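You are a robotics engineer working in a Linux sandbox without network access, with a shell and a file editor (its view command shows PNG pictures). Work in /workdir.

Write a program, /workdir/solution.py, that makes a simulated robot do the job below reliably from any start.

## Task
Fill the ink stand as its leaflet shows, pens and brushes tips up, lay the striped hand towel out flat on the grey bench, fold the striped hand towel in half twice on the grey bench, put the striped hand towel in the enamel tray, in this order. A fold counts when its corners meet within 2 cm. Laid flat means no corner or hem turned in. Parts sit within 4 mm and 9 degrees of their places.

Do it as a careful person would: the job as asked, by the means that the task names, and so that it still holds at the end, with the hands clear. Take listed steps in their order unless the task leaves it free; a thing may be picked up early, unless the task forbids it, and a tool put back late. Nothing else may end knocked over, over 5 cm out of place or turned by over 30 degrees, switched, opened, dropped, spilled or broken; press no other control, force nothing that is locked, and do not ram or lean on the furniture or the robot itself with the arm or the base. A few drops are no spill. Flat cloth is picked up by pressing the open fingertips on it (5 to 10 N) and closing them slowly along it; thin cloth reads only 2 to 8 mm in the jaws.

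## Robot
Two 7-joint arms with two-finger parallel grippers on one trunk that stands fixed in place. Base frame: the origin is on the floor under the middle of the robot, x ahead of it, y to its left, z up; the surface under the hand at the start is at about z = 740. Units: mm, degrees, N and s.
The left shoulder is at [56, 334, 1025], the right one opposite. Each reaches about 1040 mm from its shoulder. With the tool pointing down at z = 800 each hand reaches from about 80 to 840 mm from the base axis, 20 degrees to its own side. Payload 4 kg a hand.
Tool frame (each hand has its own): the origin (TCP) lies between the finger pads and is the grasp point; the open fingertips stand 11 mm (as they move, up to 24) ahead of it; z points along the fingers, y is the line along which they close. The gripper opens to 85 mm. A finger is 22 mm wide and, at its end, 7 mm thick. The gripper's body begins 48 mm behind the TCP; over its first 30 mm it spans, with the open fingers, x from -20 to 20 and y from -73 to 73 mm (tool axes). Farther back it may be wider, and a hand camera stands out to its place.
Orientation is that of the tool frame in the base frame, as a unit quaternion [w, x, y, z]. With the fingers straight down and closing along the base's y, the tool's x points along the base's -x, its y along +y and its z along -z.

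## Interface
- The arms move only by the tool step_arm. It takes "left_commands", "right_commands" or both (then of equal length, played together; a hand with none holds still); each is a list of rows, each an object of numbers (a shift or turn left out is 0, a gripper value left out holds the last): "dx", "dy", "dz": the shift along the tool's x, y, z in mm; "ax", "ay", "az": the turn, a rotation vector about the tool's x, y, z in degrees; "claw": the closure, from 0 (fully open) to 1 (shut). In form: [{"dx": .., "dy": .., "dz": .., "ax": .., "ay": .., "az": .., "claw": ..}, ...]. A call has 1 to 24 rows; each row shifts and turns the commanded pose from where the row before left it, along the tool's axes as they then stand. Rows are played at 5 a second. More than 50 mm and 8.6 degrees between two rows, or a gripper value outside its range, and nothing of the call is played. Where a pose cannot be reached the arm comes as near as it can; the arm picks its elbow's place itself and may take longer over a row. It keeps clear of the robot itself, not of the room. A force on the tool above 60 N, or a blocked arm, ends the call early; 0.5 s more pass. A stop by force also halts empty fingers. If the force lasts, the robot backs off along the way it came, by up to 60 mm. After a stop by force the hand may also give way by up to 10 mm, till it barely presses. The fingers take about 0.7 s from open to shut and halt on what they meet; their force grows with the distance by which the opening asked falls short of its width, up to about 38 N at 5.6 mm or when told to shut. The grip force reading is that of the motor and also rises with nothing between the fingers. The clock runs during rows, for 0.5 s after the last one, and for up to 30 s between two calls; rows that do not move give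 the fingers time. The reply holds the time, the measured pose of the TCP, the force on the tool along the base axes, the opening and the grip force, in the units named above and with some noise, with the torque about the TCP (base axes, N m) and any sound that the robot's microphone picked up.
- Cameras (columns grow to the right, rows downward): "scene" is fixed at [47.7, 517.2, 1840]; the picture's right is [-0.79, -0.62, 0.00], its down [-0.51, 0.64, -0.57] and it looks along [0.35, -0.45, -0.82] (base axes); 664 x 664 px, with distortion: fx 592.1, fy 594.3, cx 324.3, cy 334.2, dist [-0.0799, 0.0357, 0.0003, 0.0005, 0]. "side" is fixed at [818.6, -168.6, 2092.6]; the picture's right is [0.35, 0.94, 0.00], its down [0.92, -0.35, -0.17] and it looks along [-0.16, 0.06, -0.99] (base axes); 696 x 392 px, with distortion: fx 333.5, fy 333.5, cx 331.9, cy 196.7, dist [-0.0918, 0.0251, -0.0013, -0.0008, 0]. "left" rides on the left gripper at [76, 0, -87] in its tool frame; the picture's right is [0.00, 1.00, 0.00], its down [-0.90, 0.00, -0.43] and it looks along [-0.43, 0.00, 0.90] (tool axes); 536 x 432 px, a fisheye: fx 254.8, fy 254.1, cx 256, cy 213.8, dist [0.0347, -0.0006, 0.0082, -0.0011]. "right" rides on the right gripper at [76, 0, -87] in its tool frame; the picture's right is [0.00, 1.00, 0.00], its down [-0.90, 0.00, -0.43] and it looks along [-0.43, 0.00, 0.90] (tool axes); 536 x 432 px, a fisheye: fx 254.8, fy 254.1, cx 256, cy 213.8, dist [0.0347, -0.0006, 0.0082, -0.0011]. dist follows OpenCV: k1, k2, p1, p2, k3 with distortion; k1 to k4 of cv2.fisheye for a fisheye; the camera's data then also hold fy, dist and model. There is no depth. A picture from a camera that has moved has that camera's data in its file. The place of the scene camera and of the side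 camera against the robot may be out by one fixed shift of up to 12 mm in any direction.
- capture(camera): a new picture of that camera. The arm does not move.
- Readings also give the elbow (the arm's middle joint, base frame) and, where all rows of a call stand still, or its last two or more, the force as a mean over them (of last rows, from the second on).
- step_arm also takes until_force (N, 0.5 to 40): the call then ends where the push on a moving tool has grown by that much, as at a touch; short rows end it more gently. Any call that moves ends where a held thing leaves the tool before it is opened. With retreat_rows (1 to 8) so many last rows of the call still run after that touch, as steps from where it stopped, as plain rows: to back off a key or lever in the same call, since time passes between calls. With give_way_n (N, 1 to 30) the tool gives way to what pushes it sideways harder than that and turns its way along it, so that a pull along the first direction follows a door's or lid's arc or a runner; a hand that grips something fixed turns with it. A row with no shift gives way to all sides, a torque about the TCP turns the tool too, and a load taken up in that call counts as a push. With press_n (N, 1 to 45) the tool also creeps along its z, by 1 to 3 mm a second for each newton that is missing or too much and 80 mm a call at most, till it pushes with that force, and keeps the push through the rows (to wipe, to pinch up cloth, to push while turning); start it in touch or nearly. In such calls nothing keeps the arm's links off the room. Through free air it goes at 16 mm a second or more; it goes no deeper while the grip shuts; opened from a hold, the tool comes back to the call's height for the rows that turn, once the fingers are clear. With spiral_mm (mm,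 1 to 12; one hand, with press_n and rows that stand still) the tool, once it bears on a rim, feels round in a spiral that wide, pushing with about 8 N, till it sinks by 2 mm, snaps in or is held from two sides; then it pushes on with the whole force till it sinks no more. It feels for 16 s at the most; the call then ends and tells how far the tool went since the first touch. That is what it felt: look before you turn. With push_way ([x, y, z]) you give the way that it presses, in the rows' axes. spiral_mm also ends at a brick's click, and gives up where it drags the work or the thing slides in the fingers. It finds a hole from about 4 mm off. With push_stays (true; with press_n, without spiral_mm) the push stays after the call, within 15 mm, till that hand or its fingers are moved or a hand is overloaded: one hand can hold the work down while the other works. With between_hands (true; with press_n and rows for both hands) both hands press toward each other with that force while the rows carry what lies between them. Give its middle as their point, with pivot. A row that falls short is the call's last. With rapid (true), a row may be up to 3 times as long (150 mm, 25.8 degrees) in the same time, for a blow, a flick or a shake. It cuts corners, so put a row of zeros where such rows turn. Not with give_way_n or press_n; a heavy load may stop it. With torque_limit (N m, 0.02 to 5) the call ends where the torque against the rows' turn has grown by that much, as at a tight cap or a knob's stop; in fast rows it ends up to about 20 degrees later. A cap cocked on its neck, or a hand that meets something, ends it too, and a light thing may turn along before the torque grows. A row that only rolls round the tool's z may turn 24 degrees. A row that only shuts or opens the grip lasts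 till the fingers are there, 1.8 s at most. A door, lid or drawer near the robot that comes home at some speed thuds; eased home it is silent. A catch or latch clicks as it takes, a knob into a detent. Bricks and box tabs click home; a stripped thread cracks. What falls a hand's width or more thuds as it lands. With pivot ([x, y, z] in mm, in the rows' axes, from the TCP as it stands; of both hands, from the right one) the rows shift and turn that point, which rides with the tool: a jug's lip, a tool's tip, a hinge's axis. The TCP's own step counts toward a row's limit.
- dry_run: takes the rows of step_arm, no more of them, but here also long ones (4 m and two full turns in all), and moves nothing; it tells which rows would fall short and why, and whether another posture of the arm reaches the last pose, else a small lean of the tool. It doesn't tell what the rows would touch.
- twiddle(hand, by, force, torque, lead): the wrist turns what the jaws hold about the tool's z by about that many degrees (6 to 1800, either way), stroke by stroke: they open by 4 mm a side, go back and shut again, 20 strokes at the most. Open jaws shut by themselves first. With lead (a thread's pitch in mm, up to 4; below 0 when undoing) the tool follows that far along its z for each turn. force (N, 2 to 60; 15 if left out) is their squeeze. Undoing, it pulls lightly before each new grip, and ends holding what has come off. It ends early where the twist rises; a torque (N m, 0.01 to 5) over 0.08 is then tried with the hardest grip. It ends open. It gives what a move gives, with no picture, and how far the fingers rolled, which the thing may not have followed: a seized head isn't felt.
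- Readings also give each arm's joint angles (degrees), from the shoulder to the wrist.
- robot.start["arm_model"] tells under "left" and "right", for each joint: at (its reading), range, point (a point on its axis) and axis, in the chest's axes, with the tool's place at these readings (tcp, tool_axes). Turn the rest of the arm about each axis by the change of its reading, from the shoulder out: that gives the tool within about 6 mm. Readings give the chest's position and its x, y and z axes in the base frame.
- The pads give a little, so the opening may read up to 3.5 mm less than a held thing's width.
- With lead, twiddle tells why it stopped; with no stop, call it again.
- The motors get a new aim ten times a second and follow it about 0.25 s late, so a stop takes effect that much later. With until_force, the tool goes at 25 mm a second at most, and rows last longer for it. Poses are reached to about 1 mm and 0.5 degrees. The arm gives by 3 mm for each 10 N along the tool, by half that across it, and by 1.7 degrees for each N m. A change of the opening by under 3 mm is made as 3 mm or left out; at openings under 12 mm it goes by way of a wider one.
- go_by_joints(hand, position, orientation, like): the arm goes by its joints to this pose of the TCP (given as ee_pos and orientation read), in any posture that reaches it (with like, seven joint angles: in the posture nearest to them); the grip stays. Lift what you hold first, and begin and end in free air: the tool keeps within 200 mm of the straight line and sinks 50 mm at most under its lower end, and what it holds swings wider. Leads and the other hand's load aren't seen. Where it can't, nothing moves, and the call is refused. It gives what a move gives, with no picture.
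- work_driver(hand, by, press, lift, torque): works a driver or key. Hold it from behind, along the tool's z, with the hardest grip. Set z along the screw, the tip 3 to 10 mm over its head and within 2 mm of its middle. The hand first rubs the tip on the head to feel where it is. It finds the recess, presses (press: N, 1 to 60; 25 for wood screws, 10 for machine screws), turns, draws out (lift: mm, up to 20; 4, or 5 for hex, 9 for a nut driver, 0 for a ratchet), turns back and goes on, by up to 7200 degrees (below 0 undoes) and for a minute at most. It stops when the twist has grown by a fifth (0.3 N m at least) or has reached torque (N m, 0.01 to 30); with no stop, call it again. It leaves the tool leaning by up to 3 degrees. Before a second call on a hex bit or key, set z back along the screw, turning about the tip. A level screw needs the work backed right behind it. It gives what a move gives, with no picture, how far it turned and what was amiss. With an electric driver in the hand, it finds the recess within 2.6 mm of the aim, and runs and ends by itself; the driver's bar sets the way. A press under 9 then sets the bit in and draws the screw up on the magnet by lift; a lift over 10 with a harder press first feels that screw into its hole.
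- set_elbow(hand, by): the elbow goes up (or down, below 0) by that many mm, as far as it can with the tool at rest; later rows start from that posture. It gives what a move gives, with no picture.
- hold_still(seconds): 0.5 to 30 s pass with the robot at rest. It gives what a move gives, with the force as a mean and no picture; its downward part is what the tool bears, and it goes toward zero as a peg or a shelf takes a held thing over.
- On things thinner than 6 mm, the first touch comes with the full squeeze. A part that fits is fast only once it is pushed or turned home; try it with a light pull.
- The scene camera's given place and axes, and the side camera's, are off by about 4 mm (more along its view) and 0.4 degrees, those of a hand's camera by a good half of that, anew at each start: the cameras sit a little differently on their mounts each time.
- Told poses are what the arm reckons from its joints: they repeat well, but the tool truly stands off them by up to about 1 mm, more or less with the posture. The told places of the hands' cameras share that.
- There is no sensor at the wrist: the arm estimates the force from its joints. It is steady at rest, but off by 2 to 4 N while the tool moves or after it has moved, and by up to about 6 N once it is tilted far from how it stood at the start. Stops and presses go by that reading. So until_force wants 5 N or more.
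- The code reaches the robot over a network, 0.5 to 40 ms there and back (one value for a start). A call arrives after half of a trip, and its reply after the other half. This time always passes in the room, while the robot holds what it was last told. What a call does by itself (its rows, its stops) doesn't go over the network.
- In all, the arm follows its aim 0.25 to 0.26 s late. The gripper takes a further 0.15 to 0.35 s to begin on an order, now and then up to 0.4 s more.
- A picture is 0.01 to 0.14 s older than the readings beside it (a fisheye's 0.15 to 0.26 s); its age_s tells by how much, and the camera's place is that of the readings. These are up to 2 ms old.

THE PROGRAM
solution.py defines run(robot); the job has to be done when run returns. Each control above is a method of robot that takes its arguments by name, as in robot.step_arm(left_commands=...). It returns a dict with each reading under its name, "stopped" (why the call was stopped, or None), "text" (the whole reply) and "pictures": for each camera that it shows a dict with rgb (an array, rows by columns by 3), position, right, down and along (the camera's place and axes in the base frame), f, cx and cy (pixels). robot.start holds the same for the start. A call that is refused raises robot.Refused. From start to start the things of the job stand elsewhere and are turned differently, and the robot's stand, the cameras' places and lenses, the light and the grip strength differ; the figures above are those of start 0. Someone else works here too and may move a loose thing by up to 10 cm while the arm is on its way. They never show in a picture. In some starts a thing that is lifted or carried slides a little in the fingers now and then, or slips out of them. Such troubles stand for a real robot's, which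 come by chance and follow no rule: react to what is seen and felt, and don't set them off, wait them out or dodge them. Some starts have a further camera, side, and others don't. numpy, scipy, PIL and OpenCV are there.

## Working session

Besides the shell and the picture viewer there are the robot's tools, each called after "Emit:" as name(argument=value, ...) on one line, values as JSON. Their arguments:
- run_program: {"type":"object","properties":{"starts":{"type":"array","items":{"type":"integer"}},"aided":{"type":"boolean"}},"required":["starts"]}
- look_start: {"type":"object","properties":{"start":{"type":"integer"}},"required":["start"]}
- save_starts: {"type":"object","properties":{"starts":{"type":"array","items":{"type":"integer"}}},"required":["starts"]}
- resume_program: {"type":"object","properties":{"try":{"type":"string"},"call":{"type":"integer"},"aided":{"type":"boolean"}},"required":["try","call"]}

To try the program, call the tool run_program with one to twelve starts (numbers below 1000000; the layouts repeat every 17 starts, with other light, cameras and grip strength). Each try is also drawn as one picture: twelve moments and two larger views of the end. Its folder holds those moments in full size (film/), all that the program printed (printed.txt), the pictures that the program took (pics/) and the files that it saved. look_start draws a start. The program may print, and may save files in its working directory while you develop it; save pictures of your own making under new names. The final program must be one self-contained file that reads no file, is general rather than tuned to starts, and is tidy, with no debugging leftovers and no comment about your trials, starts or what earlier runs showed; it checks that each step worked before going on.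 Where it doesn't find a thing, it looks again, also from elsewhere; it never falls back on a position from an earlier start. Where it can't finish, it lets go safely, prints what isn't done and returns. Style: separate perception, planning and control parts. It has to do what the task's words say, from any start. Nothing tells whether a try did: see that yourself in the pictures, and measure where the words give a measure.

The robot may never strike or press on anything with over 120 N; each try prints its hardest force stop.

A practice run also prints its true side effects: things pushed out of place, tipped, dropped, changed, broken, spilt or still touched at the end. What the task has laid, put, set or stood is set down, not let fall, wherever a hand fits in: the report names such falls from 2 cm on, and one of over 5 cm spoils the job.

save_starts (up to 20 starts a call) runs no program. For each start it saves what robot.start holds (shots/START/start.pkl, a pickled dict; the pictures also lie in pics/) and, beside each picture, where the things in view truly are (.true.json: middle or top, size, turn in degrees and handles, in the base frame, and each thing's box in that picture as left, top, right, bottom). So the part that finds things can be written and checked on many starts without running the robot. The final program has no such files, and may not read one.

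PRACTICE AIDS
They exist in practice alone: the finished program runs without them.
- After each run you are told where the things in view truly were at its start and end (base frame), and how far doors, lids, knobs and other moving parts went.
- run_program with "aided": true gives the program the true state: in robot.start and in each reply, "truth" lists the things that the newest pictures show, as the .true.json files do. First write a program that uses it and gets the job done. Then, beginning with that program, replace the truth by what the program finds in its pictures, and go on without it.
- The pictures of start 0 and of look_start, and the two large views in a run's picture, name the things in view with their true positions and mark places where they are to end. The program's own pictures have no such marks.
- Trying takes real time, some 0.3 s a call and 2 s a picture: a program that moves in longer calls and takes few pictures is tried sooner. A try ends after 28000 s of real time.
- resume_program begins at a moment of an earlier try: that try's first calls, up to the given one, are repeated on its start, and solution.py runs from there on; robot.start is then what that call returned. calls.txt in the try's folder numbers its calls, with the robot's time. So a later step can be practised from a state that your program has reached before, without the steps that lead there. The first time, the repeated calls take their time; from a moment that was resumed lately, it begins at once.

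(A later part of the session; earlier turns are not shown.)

View /workdir/v/a.png

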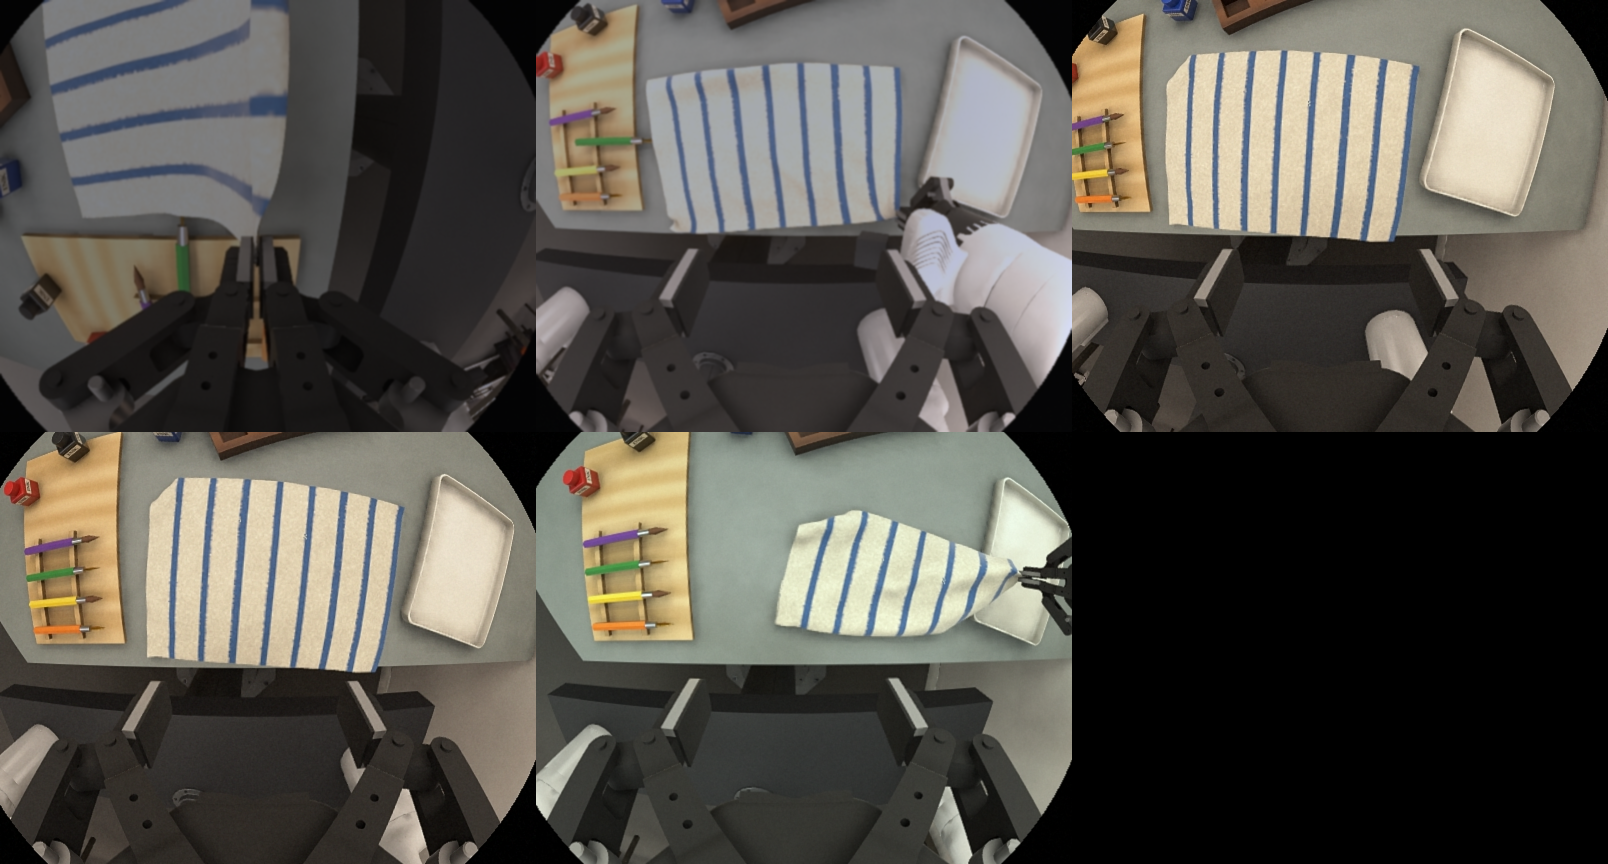

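```bash
cd /workdir; wc -l src/*.py; cat mk.sh; cat ed.py; cat tl.py
```

```text
   102 src/a_head.py
   202 src/b1_view.py
   408 src/b2_things.py
    98 src/b3_scene.py
   164 src/b4_towel.py
   120 src/c0_arm.py
   263 src/c1_plan.py
   229 src/c2_towel.py
    20 src/cam.py
   105 src/d_hands.py
    99 src/e1_work.py
   287 src/e2_stand.py
   353 src/e3_towel.py
    15 src/kin.py
    29 src/y1.py
     9 src/y2.py
     6 src/y3.py
    13 src/y4.py
    35 src/y5.py
    95 src/z_log.py
  2652 total
#!/bin/bash
cd /workdir; o="src/a_head.py $(ls src/[bc][0-9]*.py) src/d_hands.py $(ls src/e[0-9]*.py)"; for f in "$@"; do o="$o src/$f.py"; done; cat $o > solution.py; python3 -m py_compile solution.py
def sub(f,a,b,n=1):
    f='/workdir/src/'+f+'.py'; s=open(f).read(); assert a in s,(f,a); open(f,'w').write(s.replace(a,b) if n==0 else s.replace(a,b,n))
def cut(f,a,b,new):
    f='/workdir/src/'+f+'.py'; s=open(f).read(); i=s.index(a); j=s.index(b,i) if b else len(s); open(f,'w').write(s[:i]+new+s[j:])
def add(f,new):
    open('/workdir/src/'+f+'.py','a').write(new)
import glob,pickle,json,os,sys,re
from PIL import Image
for _f in ['a_head']+sorted(os.path.basename(f)[:-3] for f in glob.glob('/workdir/src/[bc][0-9]*.py')): exec(compile(open('/workdir/src/%s.py'%_f).read(),_f,'exec'))
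np.set_printoptions(precision=2,suppress=True,linewidth=220)
def caps(run,start):
    d='/workdir/runs/%03d_start%d/'%(run,start)
    P=sorted(f for f in glob.glob(d+'pics/*.png') if '/000_' not in f); C=sorted(glob.glob(d+'cap*.pkl'),key=lambda f:int(re.findall(r'cap(\d+)',f)[0]))
    P=sorted(P,key=lambda f:int(os.path.basename(f).split('_')[0]))[-len(C):] if C else []
    out=[]
    for p,c in zip(P,C):
        r=pickle.load(open(c,'rb')); r['file']=p; r['hand']=p.split('_')[-1][:-4]; r['n']=int(re.findall(r'cap(\d+)',c)[0]); r['T']={t['name']:t for t in r['truth'] or []}; out.append(r)
    return out
def mkview(r,bench=None,mount=None):
    pic=json.load(open(r['file'].replace('.png','.json'))); pic['rgb']=np.array(Image.open(r['file']).convert('RGB')); h=r['hand']
    w,x,y,z=r[h+'_orientation']
    v=View(pic,Pose(np.array(r[h+'_ee_pos']),Rotation.from_quat([x,y,z,w]).as_matrix()),r[h+'_gripper_width'],r.get('mount') if mount is None else mount,r.get('bench') if bench is None else bench); v.rec=r; return v
def views(run,start,want=None):
    B={}; out=[]
    for r in caps(run,start):
        if r['hand'] not in HANDS: continue
        if want and r['hand'] in B and not want(r): continue
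        v=mkview(r,B.get(r['hand'])); B.setdefault(r['hand'],v.bench_tone)
        if not want or want(r): out.append(v)
    return out
def tone_rgb(t):
    g=t[...,0]-(t[...,1]+t[...,2])/3; return np.uint8(np.clip(np.exp(np.stack([g+t[...,1],g,g+t[...,2]],-1))*125,0,255))
def show(ims,out='/workdir/v/a.png',cols=4,flip=False):
    ims=[i[::-1,::-1] if flip else i for i in ims]
    h=max(i.shape[0] for i in ims); w=max(i.shape[1] for i in ims); W=np.zeros((h*((len(ims)+cols-1)//cols),w*cols,3),np.uint8)
    for k,i in enumerate(ims): W[k//cols*h:k//cols*h+i.shape[0],k%cols*w:k%cols*w+i.shape[1]]=i
    Image.fromarray(W).save(out)
S13=[0,1,2,3,4,7,8,10,12,13,14,16]
def rawview(png,opening=85.0):
    pic=json.load(open(png.replace('.png','.json'))); pic['rgb']=np.array(Image.open(png).convert('RGB'))
    C=np.array([pic['right'],pic['down'],pic['along']]).T; M=np.array([[0,1,0],[-.9026,0,-.4305],[-.4305,0,.9026]]).T; R=C@M.T
    return View(pic,Pose(np.array(pic['position'])-R@CAMERA_MOUNT,R),opening)
def draw(C,corners,truth=None,size=None):
    im=np.ascontiguousarray(tone_rgb(C.plan.tones)); P=C.plan; q=lambda p:tuple(int(round(a)) for a in P.cells(p))
    for p in C.outline()[::2]: im[q(p)[1],q(p)[0]]=(255,255,0)
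    for c in corners:
        col=(255,0,0) if c.striped else (0,200,0)
        cv2.line(im,q(c.point),q(c.point+c.long*40),col,2); cv2.line(im,q(c.point),q(c.point+c.short*20),col,2)
    if truth is not None:
        for i,p in enumerate(truth): cv2.circle(im,q(C.view.on_level(C.view.project(np.array(p)),P.z)),4,[(255,0,0),(0,160,0),(255,0,255),(0,0,0)][i],1)
    im=np.ascontiguousarray(im[::-1,::-1]); H,W=im.shape[:2]
    for c in corners: u,v=q(c.point); cv2.putText(im,'%d h%d'%(c.score*100,c.height),(W-u+5,H-v-5),0,0.45,(255,255,0),1)
    return im
```

```bash
cd /workdir; cat src/a_head.py src/b1_view.py src/b4_towel.py
```

```text
"""Fill the ink stand, then flatten the towel, fold it twice and put it in the tray.

The file has four parts: geometry, perception (pictures to poses), planning (poses to
hand poses) and control (the arms, and the steps of the job with their checks).
Units are mm, degrees and N, in the robot's base frame.
"""
from dataclasses import dataclass, field

import cv2
import numpy as np
from scipy import ndimage
from scipy.optimize import least_squares, minimize
from scipy.spatial.transform import Rotation

# --------------------------------------------------------------------------------------
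# Geometry
# --------------------------------------------------------------------------------------

BENCH_Z = 740.0
HANDS = ("left", "right")
SIDE = {"left": 1.0, "right": -1.0}
CAMERA_MOUNT = np.array([76.0, 0.0, -87.0])
FINGER_REACH = 24.0
UP = np.array([0.0, 0.0, 1.0])


def unit(vector):
    vector = np.asarray(vector, float)
    return vector / (np.linalg.norm(vector) + 1e-12)


def heading(vector):
    return float(np.degrees(np.arctan2(vector[1], vector[0])))


def angle_between(a, b):
    return float(np.degrees(np.arccos(np.clip(unit(a) @ unit(b), -1.0, 1.0))))


def way(angle):
    """The level unit vector with this heading."""
    return np.array([np.cos(np.radians(angle)), np.sin(np.radians(angle))])


def wrap(angle, period=360.0, middle=0.0):
    return (angle - middle + period / 2) % period - period / 2 + middle


def turn(vector):
    """The matrix of a rotation vector given in degrees."""
    return Rotation.from_rotvec(vector, degrees=True).as_matrix()


def turn_z(angle):
    return turn([0.0, 0.0, angle])


def at(xy, z):
    return np.array([xy[0], xy[1], z], float)


def distance(a, b):
    """Level distance between two points."""
    return float(np.hypot(a[0] - b[0], a[1] - b[1]))


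def tool_axes(facing, lean=(0.0, 0.0)):
    """Tool axes with the camera at heading `facing` and the wrist leaning towards `lean`."""
    return turn([-lean[1], lean[0], 0.0]) @ turn_z(facing) @ np.diag([1.0, -1.0, -1.0])


def facing_and_lean(hand, axes):
    """The inverse of tool_axes, with the facing inside the range of that hand's wrist."""
    back = -axes[:, 2]
    lean = unit(back[:2]) * np.degrees(np.arccos(np.clip(back[2], -1.0, 1.0)))
    facing = heading(turn([lean[1], -lean[0], 0.0]) @ axes[:, 0])
    return np.array([wrap(facing, middle=-45.0 * SIDE[hand]), *lean])


@dataclass
class Pose:
    """A frame: of a tool, or of a thing."""
    point: np.ndarray
    axes: np.ndarray

    def place(self, local):
        return np.asarray(local, float) @ self.axes.T + self.point

    def local(self, points):
        return (np.asarray(points, float) - self.point) @ self.axes

    def shifted(self, shift):
        return Pose(self.point + np.asarray(shift, float), self.axes)

    def at_height(self, z):
        return Pose(at(self.point, z), self.axes)

    @property
    def yaw(self):
        return heading(self.axes[:, 0])


# --------------------------------------------------------------------------------------
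# Perception: pictures
# --------------------------------------------------------------------------------------

def box_points(low, high, steps=2):
    axes = [np.linspace(a, b, steps) for a, b in zip(low, high)]
    return np.stack(np.meshgrid(*axes), -1).reshape(-1, 3)


def gripper_parts(opening):
    """Convex pieces that cover the gripper, in its tool frame."""
    half, tip = opening / 2, FINGER_REACH + 2.0 - 13.0 * (opening / 85.0) ** 3
    parts = [box_points((-30, -32, -80), (30, 32, -60), 5), box_points((-20, -20, -60), (20, 20, -48), 5)]
    for sign in (1, -1):
        pad = box_points((-13, half - 2, tip - 42), (13, half + 11, tip), 3)
        knuckle = box_points((-15, half, tip - 56), (15, half + 30, tip - 36), 3)
        root = box_points((-20, 8, -72), (20, 48 + half * 0.6, -56), 3)
        parts += [piece * [1, sign, 1] for piece in (pad, np.vstack([knuckle, root]))]
    return parts


def disc(radius):
    size = 2 * int(round(radius)) + 1
    return cv2.getStructuringElement(cv2.MORPH_ELLIPSE, (size, size))


def grown(mask, radius):
    return cv2.dilate(mask.astype(np.uint8), disc(radius)) > 0


def shrunk(mask, radius):
    return cv2.erode(mask.astype(np.uint8), disc(radius)) > 0


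def closed(mask, radius):
    return shrunk(grown(mask, radius), radius)


def opened(mask, radius):
    return grown(shrunk(mask, radius), radius)


def blobs(mask, least=1):
    """The connected pieces of a mask with at least so many pixels, largest first."""
    count, labels, stats, _ = cv2.connectedComponentsWithStats(mask.astype(np.uint8))
    areas = stats[:, cv2.CC_STAT_AREA]
    return [labels == i for i in sorted(range(1, count), key=lambda i: -areas[i]) if areas[i] >= least]


def hull_of(mask):
    filled = np.zeros(mask.shape, np.uint8)
    if mask.any():
        cv2.fillConvexPoly(filled, cv2.convexHull(cv2.findNonZero(mask.astype(np.uint8))), 1)
    return filled > 0


class View:
    """A hand camera's picture, with its colours taken relative to the bench.

    `tones` holds for each pixel the log brightness, log red/green and log blue/green, all
    zero on the bench, so they do not depend on the light or on the camera's colour cast.
    """

    def __init__(self, picture, tool, opening, mount_error=None, bench_tone=None):
        self.tool = tool
        self.focal = np.array([picture["f"], picture["fy"]], float)
        self.centre = np.array([picture["cx"], picture["cy"]], float)
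        self.dist = np.array(picture["dist"], float)
        axes = np.array([picture["right"], picture["down"], picture["along"]], float).T
        self.told = Pose(np.array(picture["position"], float), axes)
        self.camera = self.corrected(np.zeros(6) if mount_error is None else mount_error)
        self.rgb = np.asarray(picture["rgb"])
        self.valid = self._unobstructed(opening)
        self.tones, self.bench_tone = self._relative_tones(bench_tone)

    def corrected(self, mount_error):
        """The camera's frame, given the shift and turn of its mount (camera axes)."""
        return Pose(self.told.place(mount_error[:3]), self.told.axes @ turn(mount_error[3:]))

    def project(self, points, camera=None):
        local = (camera or self.camera).local(points)
        radius = np.hypot(local[..., 0], local[..., 1]) + 1e-9
        angle = np.arctan2(radius, local[..., 2])
        bent = angle * np.polyval([*self.dist[::-1], 1.0], angle * angle)
        return local[..., :2] * (bent / radius)[..., None] * self.focal + self.centre

    def rays(self, pixels):
        plane = (np.asarray(pixels, float) - self.centre) / self.focal
        bent = np.linalg.norm(plane, axis=-1) + 1e-9
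        angle = bent.copy()
        for _ in range(4):
            angle = bent / np.polyval([*self.dist[::-1], 1.0], angle * angle)
        local = np.concatenate([plane * (np.sin(angle) / bent)[..., None], np.cos(angle)[..., None]], -1)
        return local @ self.camera.axes.T

    def on_level(self, pixels, z):
        """Where the rays of these pixels meet the level z."""
        rays = self.rays(pixels)
        return self.camera.point + rays * ((z - self.camera.point[2]) / np.minimum(rays[..., 2], -1e-3))[..., None]

    @staticmethod
    def sample(image, pixels):
        pixels = np.asarray(pixels, np.float32)
        grid = pixels if pixels.ndim == 3 else pixels.reshape(1, -1, 2)
        values = cv2.remap(image, grid[..., 0], grid[..., 1], cv2.INTER_LINEAR)
        return values.reshape(pixels.shape[:-1] + image.shape[2:])

    def sees(self, pixels):
        return self.sample(self.valid.astype(np.uint8) * 255, pixels) > 250

    def _unobstructed(self, opening):
        rows, columns = np.indices(self.rgb.shape[:2])
        inside = np.hypot((columns - self.centre[0]) / self.focal[0], (rows - self.centre[1]) / self.focal[1]) < 1.1
        mask = inside.astype(np.uint8)
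        for part in gripper_parts(opening):
            cv2.fillConvexPoly(mask, cv2.convexHull(np.int32(self.project(self.tool.place(part)))), 0)
        return shrunk(mask, 3)

    def _relative_tones(self, bench_tone):
        logs = np.log(cv2.GaussianBlur(self.rgb.astype(np.float32), (0, 0), 0.7) + 6.0)
        tones = np.stack([logs.mean(-1), logs[..., 0] - logs[..., 1], logs[..., 2] - logs[..., 1]], -1)
        pixels = np.stack(np.meshgrid(np.arange(0, logs.shape[1], 5), np.arange(0, logs.shape[0], 5)), -1).reshape(-1, 2)
        ground = self.on_level(pixels, BENCH_Z)
        usable = self.valid & ~grown(self.rgb.max(-1) > 240, 2)
        pixels = pixels[usable[pixels[:, 1], pixels[:, 0]] & (ground[:, 0] > 230) & (ground[:, 0] < 900) & (np.abs(ground[:, 1] + 100) < 600)]
        samples = cv2.blur(tones, (5, 5))[pixels[:, 1], pixels[:, 0]]
        if bench_tone is None:
            seeds = samples[::max(1, len(samples) // 200)]
            votes = (np.abs(samples[None] - seeds[:, None]) < [0.15, 0.03, 0.03]).all(-1).sum(1)
            bench_tone = seeds[votes.argmax()]
        bench = (np.abs(samples - bench_tone) < [0.45, 0.05, 0.05]).all(-1)
        if bench.sum() < 150:
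            return (tones - bench_tone).astype(np.float32), bench_tone

        def terms(u, v):
            u, v = (u - self.centre[0]) / self.focal[0], (v - self.centre[1]) / self.focal[1]
            return np.stack([np.ones_like(u), u, v, u * u, u * v, v * v], -1)

        design, bright = terms(pixels[:, 0], pixels[:, 1]), samples[:, 0]
        shading = np.array([np.median(bright[bench]), 0, 0, 0, 0, 0])
        for width in (0.25, 0.12, 0.08):
            use = bench & (np.abs(bright - design @ shading) < width)
            shading = np.linalg.solve(design[use].T @ design[use] + np.diag([1e-6] + [2.0] * 5), design[use].T @ bright[use])
        bench_tone = np.median(samples[use], 0)
        rows, columns = np.indices(logs.shape[:2])
        tones[..., 0] -= terms(columns, rows) @ shading
        tones[..., 1:] -= bench_tone[1:]
        return tones.astype(np.float32), bench_tone


class Plan:
    """Views redrawn as seen from above at one level; each cell comes from the nearest camera."""

    def __init__(self, views, low, high, z, cell):
        self.low, self.cell, self.z = np.array(low, float), cell, z
        rows, columns = np.indices(np.ceil((np.array(high) - self.low) / cell).astype(int))
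        self.xy = np.stack([rows, columns], -1) * cell + self.low
        points = np.concatenate([self.xy, np.full(rows.shape + (1,), z)], -1)
        self.tones = np.zeros(rows.shape + (3,), np.float32)
        self.slant = np.full(rows.shape, np.inf)
        for view in views:
            pixels = view.project(points)
            slant = np.linalg.norm(self.xy - view.camera.point[:2], axis=-1) / (view.camera.point[2] - z)
            better = view.sees(pixels) & (slant < self.slant)
            self.tones[better] = view.sample(view.tones, pixels)[better]
            self.slant[better] = slant[better]
        self.seen = np.isfinite(self.slant)

    @classmethod
    def around(cls, views, middle, reach, z, cell):
        middle = np.asarray(middle, float)[:2]
        return cls(views, middle - reach, middle + reach, z, cell)

    def cells(self, xy):
        """Points as (column, row), the order that OpenCV uses."""
        return ((np.asarray(xy, float)[..., :2] - self.low) / self.cell)[..., ::-1]

    def points(self, cells):
        return np.asarray(cells, float)[..., ::-1] * self.cell + self.low

    def values(self, image, xy):
        return View.sample(image.astype(np.float32), self.cells(xy))

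    def area(self, mask):
        return float(mask.sum()) * self.cell ** 2

    def inside(self, outline):
        mask = np.zeros(self.seen.shape, np.uint8)
        cv2.fillPoly(mask, [np.int32(np.round(self.cells(outline)))], 1)
        return mask > 0

    def near(self, point, radius):
        return np.linalg.norm(self.xy - np.asarray(point, float)[:2], axis=-1) < radius

    def rectangle(self, mask):
        """Middle, heading of the long side, length and width of the least rectangle around a mask."""
        middle, (first, second), angle = cv2.minAreaRect(self.xy[mask].astype(np.float32))
        if first < second:
            first, second, angle = second, first, angle + 90.0
        return np.array(middle), wrap(angle, 180.0), first + self.cell, second + self.cell



# --------------------------------------------------------------------------------------
# Perception: the towel
# --------------------------------------------------------------------------------------

TOWEL_LENGTH, TOWEL_WIDTH = 354.0, 256.0
STRIPE_PERIOD, STRIPE_WIDTH = 44.4, 8.0
CLOTH_Z = BENCH_Z + 1.5


@dataclass
class Corner:
    """A corner of the towel with the ways of its two hems. Stripes run along the short hem; at one end one lies on it."""
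    point: np.ndarray
    long: np.ndarray
    short: np.ndarray
    striped: bool
    score: float
    height: float = 0.0
    free: float = 0.0

    def inside(self, along_long, along_short):
        return self.point + self.long * along_long + self.short * along_short


def grid(first, second):
    return np.stack(np.meshgrid(first, second), -1).reshape(-1, 2).astype(float)


class Cloth:
    """The towel as it shows in one view, seen from above at the level where it lies."""

    def __init__(self, view, scene, middle, level=CLOTH_Z, tray=False):
        self.view = view
        self.plan = plan = Plan([view], middle - [240.0, 330.0], middle + [240.0, 330.0], level, 1.0)
        light, red, blue = np.moveaxis(plan.tones, -1, 0)
        self.stripe = np.clip((blue - red - 0.08) / 0.3, 0.0, 1.0) * (red < 0.0) * (blue + red < 0.2)
        cream = np.maximum((red - blue - 0.03) / 0.08, (light - 0.06) / 0.14) * (red < 0.14) * (blue > -0.17) * (light > -0.7)
        self.cover = np.clip(np.maximum(cream, 2.0 * self.stripe), 0.0, 1.0)
        other = ~plan.seen | (plan.xy[..., 0] < scene.front - 14.0)
        if scene.tray is not None and not tray:
            other |= plan.inside(footprint(scene.tray, TRAY_SIZE + 16.0))
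        if scene.stand is not None:
            other |= plan.inside(footprint(scene.stand, STAND_SIZE + 2.0))
        other |= scene.resample(scene.behind, plan)
        pieces = blobs(opened(closed((self.cover > 0.5) & ~other, 3), 3), 2500)
        self.mask = max(pieces, key=lambda piece: self.stripe[piece].sum(), default=np.zeros_like(other))
        self.mask = ndimage.binary_fill_holes(self.mask)
        self.cover = np.where(shrunk(self.mask, 3), 1.0, self.cover * grown(self.mask, 4)).astype(np.float32)
        self.hidden = grown(other, 2)

    @property
    def area(self):
        return self.plan.area(self.mask)

    def covers(self, points):
        return bool((self.plan.values(self.mask, points) > 0.5).all())

    def outline(self):
        contours, _ = cv2.findContours(self.mask.astype(np.uint8), cv2.RETR_EXTERNAL, cv2.CHAIN_APPROX_NONE)
        return self.plan.points(max(contours, key=len)[:, 0]) if contours else np.zeros((0, 2))

    def tips(self):
        """Points a little inside the ends that stick out farthest, and last the middle."""
        core = self.plan.xy[shrunk(self.mask, 13)]
        if len(core) == 0:
            return []
        middle, tips = core.mean(0), []
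        ends = [core[np.argmax(core @ way(angle))] for angle in range(0, 360, 15)]
        for end in sorted(ends, key=lambda end: -distance(end, middle)):
            if all(distance(end, tip) > 50.0 for tip in tips):
                tips.append(end)
        return tips + [core[np.linalg.norm(core - middle, axis=1).argmin()]]

    def corner_scores(self, points, longs, shorts, striped):
        """How well bare bench, cloth and stripes lie around each of these would-be corners, from 0 to 1."""
        def mean(image, offsets):
            return self.plan.values(image, points[:, None] + offsets[:, :1] * longs[:, None] + offsets[:, 1:] * shorts[:, None]).mean(1)

        along, across = np.arange(2.0, 31.0, 4.0), np.arange(4.0, 27.0, 5.0)
        first = 0.0 if striped else STRIPE_PERIOD - STRIPE_WIDTH
        bare = 1.0 - np.maximum(self.cover, 0.5 * self.hidden)
        score = mean(bare, grid(along, [-2.5, -6.0])) * mean(bare, grid([-2.5, -6.0], along))
        score *= mean(self.cover, grid(along, [2.0, 5.0])) * mean(self.cover, grid([2.0, 5.0], along))
        score *= 1.0 - mean(self.stripe, grid(np.arange(13.0 if striped else 4.0, 31.0, 3.0), across))
        return score * (0.35 + 0.65 * mean(self.stripe, grid([first + 2.5, first + 5.5], across)))

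    def free_hem(self, corner):
        """How far from a corner its short hem runs along bare bench, with no other layer over it."""
        along = np.arange(6.0, 80.0, 2.0)
        first = 0.0 if corner.striped else STRIPE_PERIOD - STRIPE_WIDTH

        def most(image, offsets):
            return np.max([self.plan.values(image, corner.inside(offset, along[:, None])) for offset in offsets], 0)

        clear = (most(1.0 - self.cover, (-4.0, -8.0, -12.0)) > 0.5) & (most(self.stripe, first + np.arange(-6.0, 15.0, 3.0)) > 0.4)
        return float(along[np.argmin(np.r_[clear[:-1], False])])

    def best_corner(self, point, inward, reach, swing, kinds):
        """The likeliest corner near a point, with its bisector near the heading `inward`."""
        best = None
        for step, turn_step in ((2.0, 5.0), (0.7, 1.7)):
            steps, angles = np.arange(-reach, reach + 0.1, step), inward + np.arange(-swing, swing + 0.1, turn_step)
            points = np.repeat(point + grid(steps, steps), len(angles), 0)
            angles = np.tile(angles, len(steps) ** 2)
            for striped, sense in kinds:
                longs, shorts = way(angles - 45.0 * sense).T, way(angles + 45.0 * sense).T
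                scores = self.corner_scores(points, longs, shorts, striped)
                index = scores.argmax()
                if best is None or scores[index] > best.score:
                    best = Corner(points[index], longs[index], shorts[index], striped, float(scores[index]))
            point, inward, reach, swing, kinds = best.point, heading(best.long + best.short), 1.4, 3.4, [kind_of(best)]
        return best

    def corners(self, least=0.25):
        """The corners that lie free on the bench, the clearest first."""
        outline, found = self.outline(), []
        before, after = np.roll(outline, 16, 0) - outline, np.roll(outline, -16, 0) - outline
        bend = (before * after).sum(1) / (np.linalg.norm(before, axis=1) * np.linalg.norm(after, axis=1) + 1e-6)
        convex = self.plan.values(self.mask, outline + (before + after) / 4) > 0.5 if len(outline) else []
        for index in np.flatnonzero((bend > -0.62) & (bend == ndimage.maximum_filter1d(bend, 21, mode="wrap")) & convex):
            inward = heading(unit(before[index]) + unit(after[index]))
            corner = self.best_corner(outline[index] - way(inward), inward, 6.0, 20.0, [(striped, sense) for striped in (True, False) for sense in (1, -1)])
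            if corner.score > least and all(distance(corner.point, other.point) > 12.0 for other in found):
                found.append(corner)
        return sorted(found, key=lambda corner: -corner.score)


def kind_of(corner):
    return corner.striped, int(np.sign(wrap(heading(corner.short) - heading(corner.long))))


def seen_twice(first, second, corner):
    """The corner where two views agree on it: one that stands off the bench shows at different places in them."""
    near, far = first.view.camera.point, second.view.camera.point
    best = None
    for height in np.arange(0.0, 56.0, 5.0):
        point = near + (at(corner.point, CLOTH_Z) - near) * (1.0 - height / (near[2] - CLOTH_Z))
        shown = far + (point - far) * (far[2] - CLOTH_Z) / (far[2] - point[2])
        other = second.best_corner(shown[:2], heading(corner.long + corner.short), 2.0, 5.0, [kind_of(corner)])
        if best is None or other.score > best.score:
            best = other
    rays = np.array([near - at(corner.point, CLOTH_Z), far - at(best.point, CLOTH_Z)])
    slopes = rays[:, :2] / rays[:, 2:]
    height = float(np.clip((best.point - corner.point) @ (slopes[0] - slopes[1]) / np.sum((slopes[0] - slopes[1]) ** 2), 0.0, 60.0))
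    point = corner.point + slopes[0] * height if height > 9.0 else (corner.point + best.point) / 2
    return Corner(point, corner.long, corner.short, corner.striped, (corner.score + best.score) / 2, height, first.free_hem(corner))


def flat_frame(cloth, corners):
    """The frame of the towel (x along its stripes) if all four corners lie out and nothing is turned in; else None."""
    corners = [corner for corner in corners if corner.score > 0.55 and corner.height < 12.0][:4]
    if len(corners) < 4 or cloth.area < 0.95 * TOWEL_LENGTH * TOWEL_WIDTH:
        return None
    points = np.array([corner.point for corner in corners])
    middle, angle, _, _ = cloth.plan.rectangle(cloth.mask)
    frame = level_frame(points.mean(0), BENCH_Z, wrap(angle - 90.0, 180.0))
    local = frame.local(np.c_[points, np.zeros(4)])[:, :2]
    return frame if np.abs(np.abs(local) - [TOWEL_WIDTH / 2, TOWEL_LENGTH / 2]).max() < 8.0 else None


def corner_merit(corner):
    """How sure a pinch there is to take this corner and nothing else."""
    return corner.score + min(corner.free, 50.0) / 100.0
```

```bash
cd /workdir; cat src/c2_towel.py
```

```text
# --------------------------------------------------------------------------------------
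# Planning: the towel
# --------------------------------------------------------------------------------------

HEM_OPENING, HEM_DEPTH, HEM_OFFSET = 44.0, 27.0, 13.0
LONG_SPAN = TOWEL_LENGTH - 2 * HEM_OFFSET
PAST_EDGE, EDGE_CLEARANCE, EDGE_LEAN = 20.0, 45.0, 32.0
TENT_HEIGHT, TENT_SPAN, TENT_SLOPE = 85.0, 84.0, 42.0
TAIL_OVERHANG, TAIL_LEAN = 24.0, 42.0


def tip_pose(point, facing, lean=(0.0, 0.0)):
    """The tool pose that has the closed fingertips at a point."""
    axes = tool_axes(facing, lean)
    return Pose(np.asarray(point, float) - axes[:, 2] * FINGER_REACH, axes)


def tip_of(pose):
    return pose.place(UP * FINGER_REACH)


def flat_place(relief, scene):
    """The frame of the open towel on the bench, x along its stripes, with the most room for it and the fingers."""
    shares = np.linspace(-0.5, 0.5, 15)
    sides = [(grid([-0.5], shares), 9.0), (grid([0.5], shares), 30.0), (grid(shares, [-0.5, 0.5]), 14.0)]
    rim = np.vstack([points for points, _ in sides]) * [TOWEL_WIDTH, TOWEL_LENGTH]
    wanted = np.concatenate([np.full(len(points), room) for points, room in sides])
    middles = grid(scene.front + TOWEL_WIDTH / 2 + np.arange(4.0, 90.0, 3.0), scene.stand.point[1] + np.arange(-150.0, 200.0, 4.0))
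    best = None
    for yaw in np.arange(-16.0, 16.1, 2.0):
        spare = relief.plan.values(relief.room, middles[:, None] + rim @ turn_z(yaw)[:2, :2].T) - wanted
        scores = -np.log(np.exp(-spare / 6.0).sum(1)) * 6.0 - 0.15 * abs(yaw)
        if best is None or scores.max() > best[0]:
            best = scores.max(), level_frame(middles[scores.argmax()], BENCH_Z, yaw)
    return best[1]


@dataclass
class Hold:
    """A pinch on the towel: where the tool presses, and how it shifts while the jaws close."""
    hand: str
    tool: Pose
    opening: float
    shift: np.ndarray
    camera_inward: bool = True
    corner: Corner = None
    tilt: float = 0.0

    def pose(self, frame, x, y, height, lean=(0.0, 0.0)):
        """The tool over a point of a frame with its jaws closing along x; y, also of the lean, is towards the hand's own side."""
        side = SIDE[self.hand]
        axes = frame.axes @ turn([0.0, lean[0], 0.0]) @ tool_axes(-90.0 * side * (1.0 if self.camera_inward else -1.0), (0.0, side * (lean[1] + self.tilt)))
        return Pose(frame.place([x, y * side, height]) - axes[:, 2] * FINGER_REACH, axes)

    def near_pose(self, frame, x, y, height, lean=0.0):
        """Close to the robot the wrist has to lean ahead: as little as will do."""
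        poses = [self.pose(frame, x, y, height, (more, 0.0)) for more in np.arange(lean, max(lean, 44.0) + 1.0, 2.0)]
        return next((pose for pose in poses if reachable(self.hand, pose.shifted([-6.0, 0.0, 0.0]), 180.0)), poses[-1])


def pinch_pose(hand, point, facing, opening, relief, scene):
    """A tool with both open fingertips just over the ground, leaning only about the line of its jaws; None if there is none."""
    floor = scene.floor_under(point)
    for tilt in (0.0, 7.0, -7.0, 14.0, -14.0, 21.0, -21.0):
        tool = tip_pose(at(point - way(facing) * 0.3 * tilt, floor + 5.0 + 0.2 * abs(tilt)), facing, way(facing) * tilt)
        fingers = tool.place(box_points((-4, -opening / 2 - 5, FINGER_REACH), (4, opening / 2 + 5, FINGER_REACH)))
        if reachable(hand, tool, 130.0) and fingers[:, 0].min() > scene.front and relief.clearance(tool, hand_points(opening + 2.0)) > 2.0:
            return tool
    return None


def corner_holds(hand, corner, relief, scene):
    """At a corner, closing across its long hem. Where little of it lies free, the outer finger sweeps it up from the bench."""
    depth, shift = (HEM_DEPTH, 0.0) if corner.free > 46.0 else (HEM_DEPTH - 13.0, HEM_OPENING / 2)
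    point, holds = corner.inside(HEM_OFFSET, depth), []
    for inward in (True, False):
        tool = pinch_pose(hand, point, heading(corner.long * (1.0 if inward else -1.0)), HEM_OPENING, relief, scene)
        if tool is not None:
            holds.append(Hold(hand, tool, HEM_OPENING, corner.short * shift, inward, corner))
    return holds


def square_holds(hand, point, frame, opening, relief, scene, shift=0.0):
    """Holds at a point with the jaws closing along a frame's x."""
    holds = []
    for inward in (True, False):
        tool = pinch_pose(hand, point, frame.yaw - 90.0 * SIDE[hand] * (1.0 if inward else -1.0), opening, relief, scene)
        if tool is not None:
            holds.append(Hold(hand, tool, opening, frame.axes[:2, 0] * shift, inward))
    return holds


def plain_holds(hand, point, relief, scene):
    """From above on whatever lies there, with the jaws turned any way."""
    pointing = heading(at(point, 0.0) - shoulder(hand))
    tools = [pinch_pose(hand, point, pointing + turned, HEM_OPENING, relief, scene) for turned in (0.0, 45.0, -45.0, 90.0, -90.0)]
    return [Hold(hand, tool, HEM_OPENING, np.zeros(2)) for tool in tools if tool is not None][:1]


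def sliding_poses(hand, start, goal, facing, relief):
    """Closed fingertips over two points of the bench, turned alike and as near to `facing` as may be; None if there are none."""
    for lean in (0.0, 10.0, 20.0):
        for turned in (0.0, 45.0, -45.0, 90.0, -90.0, 135.0, -135.0, 180.0):
            poses = [tip_pose(at(point, BENCH_Z + 6.0), facing + turned, (lean, 0.0)) for point in (start, goal)]
            if all(reachable(hand, pose, 130.0) and relief.clearance(pose, hand_points(0.0)) > 2.0 for pose in poses):
                return poses
    return None


def hands_apart(first, second):
    """The least distance between two hands at these tool poses."""
    points = hand_points(HEM_OPENING)
    return float(np.linalg.norm(first.place(points)[:, None] - second.place(points), axis=-1).min())


def raise_route(hold, place, tool):
    """Up from where the tool is, till the towel hangs free from one hand."""
    start = place.local(tip_of(tool))
    return [hold.pose(place, 0.4 * start[0], 0.5 * start[1] * SIDE[hold.hand], 230.0, (0.0, 10.0)),
            hold.pose(place, -5.0, -190.0, 465.0, (0.0, 30.0))]


def draw_route(hold, place):
    """Down towards the hand's own side, so that the towel trails out on the bench."""
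    return [hold.pose(place, -5.0, -170.0, 400.0, (0.0, 30.0)), hold.pose(place, 10.0, 255.0, 62.0, (0.0, 10.0))]


def hang_pose(hold, place, span):
    return hold.pose(place, -20.0, span / 2, 285.0, (12.0, 0.0))


def diagonal_route(hold, place, span, away):
    """Lay what hangs between the hands on the bench, going away from the robot or towards it."""
    if not away:
        return [hold.pose(place, TOWEL_WIDTH / 2, span / 2, 235.0, (5.0, 0.0)), hold.near_pose(place, -100.0, span / 2, 36.0)]
    return [hold.pose(place, -TOWEL_WIDTH / 2 - 35.0, span / 2, 255.0, (22.0, 0.0)),
            hold.pose(place, -TOWEL_WIDTH / 2 - 25.0, span / 2, 212.0, (22.0, 0.0)),
            hold.pose(place, 50.0, span / 2, 58.0, (8.0, 0.0)),
            hold.pose(place, 95.0, span / 2, 36.0, (5.0, 0.0))]


def edge_route(hold, edge, span):
    """From the far side, past a place to look from, to just beyond the bench's front edge."""
    top, end = hold.pose(edge, TOWEL_WIDTH + 22.0, span / 2, 255.0, (5.0, 0.0)), hold.near_pose(edge, -PAST_EDGE, span / 2, 14.0)
    return [top, line_of(hold.hand, top, end, 3)[1], end]


@dataclass
class Drape:
    """How to lift the towel by a crease and lay it down again so that its tail cannot tuck under.

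    The tail is lowered beyond the bench's front edge and drawn over it. `start` and `end` are frames
    with their origin in the middle of the crease and y along it; the hands are `span` apart.
    """
    start: Pose
    end: Pose
    span: float
    length: float
    opening: float
    lean: float
    front: float

    def low(self, hold):
        """The height of the fingertips' middle when the lower one is just over the ground."""
        return 4.0 + (self.opening / 2 + 7.0) * np.sin(np.radians(self.lean)) + 0.1 * hold.tilt

    def route(self, hold):
        half, low, clear = self.span / 2, self.low(hold), self.length + 28.0
        slope = np.tan(np.radians(self.end.yaw))
        edge = level_frame((self.front, self.end.point[1] - slope * (self.end.point[0] - self.front)), BENCH_Z, 0.0)
        outside, swing = edge.place([-EDGE_CLEARANCE, 0.0, 0.0]), wrap(-self.start.yaw)
        shares = np.linspace(0.0, 1.0, 2 + int(abs(swing) / 25.0))[:-1]
        turning = [level_frame(self.start.point + (outside - self.start.point) * share, BENCH_Z, self.start.yaw + swing * share) for share in shares]
        radius = 0.75 * self.length - 22.0
        arc = [(-EDGE_CLEARANCE, clear), (-EDGE_CLEARANCE, radius), (0.0, radius), *(way(angle) * radius for angle in (60.0, 35.0))]
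        return [*(hold.pose(frame, 0.0, half, clear, (EDGE_LEAN * share, 0.0)) for frame, share in zip(turning, shares)),
                *(hold.pose(edge, x, half + slope * SIDE[hold.hand] * max(x, 0.0), height, (EDGE_LEAN, 0.0)) for x, height in arc),
                hold.pose(self.end, -20.0, half, low + 14.0, (self.lean, 0.0)), hold.pose(self.end, 0.0, half, low, (self.lean, 0.0))]

    def retreat(self, hold):
        """Off the crease along the fingers without lifting it, then up."""
        ahead, up = np.sin(np.radians(self.lean)) * 36.0, np.cos(np.radians(self.lean)) * 24.0
        return [hold.pose(self.end, ahead, self.span / 2, self.low(hold) + up, (0.8 * self.lean, 0.0)),
                hold.pose(self.end, 1.2 * ahead, self.span / 2, self.low(hold) + 75.0, (0.5 * self.lean, 0.0))]

    def spare(self, holds, relief):
        """The room that the hands have at the end, in mm; far below 0 if it is out of reach."""
        body = hand_points(self.opening)
        body = body[body[:, 2] < 0.0]
        return min(relief.clearance(pose, body) if reachable(hold.hand, pose, 135.0) else -500.0
                   for hold in holds for pose in self.route(hold)[-2:] + self.retreat(hold))


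def best_drape(plans, holds, relief):
    """The first of these plans that leaves the hands room, or else the least cramped."""
    return max(plans, key=lambda plan: min(6.0, plan.spare(holds, relief)))


def tent_holds(crease, relief):
    """For the second fold. The right hand pinches at the folded edge, where both layers move as one, and raises them
    into a tent; the left closes on the tent's other end. Their wrists tilt away from each other."""
    body = hand_points(50.0)
    body = body[body[:, 2] < 0.0]

    def pair(left_tilt, right_tilt):
        left, right = Hold("left", None, 60.0, np.zeros(2), True, None, left_tilt), Hold("right", None, 50.0, np.zeros(2), False, None, right_tilt)
        left.tool = left.pose(crease, 0.0, TENT_SPAN, TENT_HEIGHT - TENT_SLOPE)
        right.tool = right.pose(crease, 0.0, 0.0, TENT_HEIGHT)
        return left, right

    return max((pair(*tilts) for tilts in ((26.0, 16.0), (20.0, 22.0), (32.0, 9.0))),
               key=lambda holds: min(8.0, *(relief.clearance(hold.tool, body) - 500.0 * (not reachable(hold.hand, hold.tool)) for hold in holds)))


def pushing_poses(packet, length, shift):
    """The open fingertips on the bench behind the folded towel, and where they have pushed it by `shift`."""
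    axes = tool_axes(packet.yaw)
    return [Pose(packet.place([length / 2 + behind, 0.0, 25.0]), axes) for behind in (21.0, 11.0 - shift)]


def tail_route(hold, edge):
    """In front of the bench one finger dips under the overhanging tail and lifts it; then the other closes on it."""
    def lower_tip(x, z, opening):
        short = hold.pose(edge, x, 0.0, z, (-TAIL_LEAN, 0.0))
        across = np.array([np.cos(np.radians(TAIL_LEAN)), 0.0, np.sin(np.radians(TAIL_LEAN))])
        return short.shifted(across * opening / 2 + short.axes[:, 2] * 13.0 * (opening / 85.0) ** 3)

    return [lower_tip(x, z, hold.opening) for x, z in ((-45.0, 30.0), (-42.0, -26.0), (-6.0, -26.0), (-5.0, 5.0))] + [lower_tip(-1.0, 7.0, 0.0)]
```

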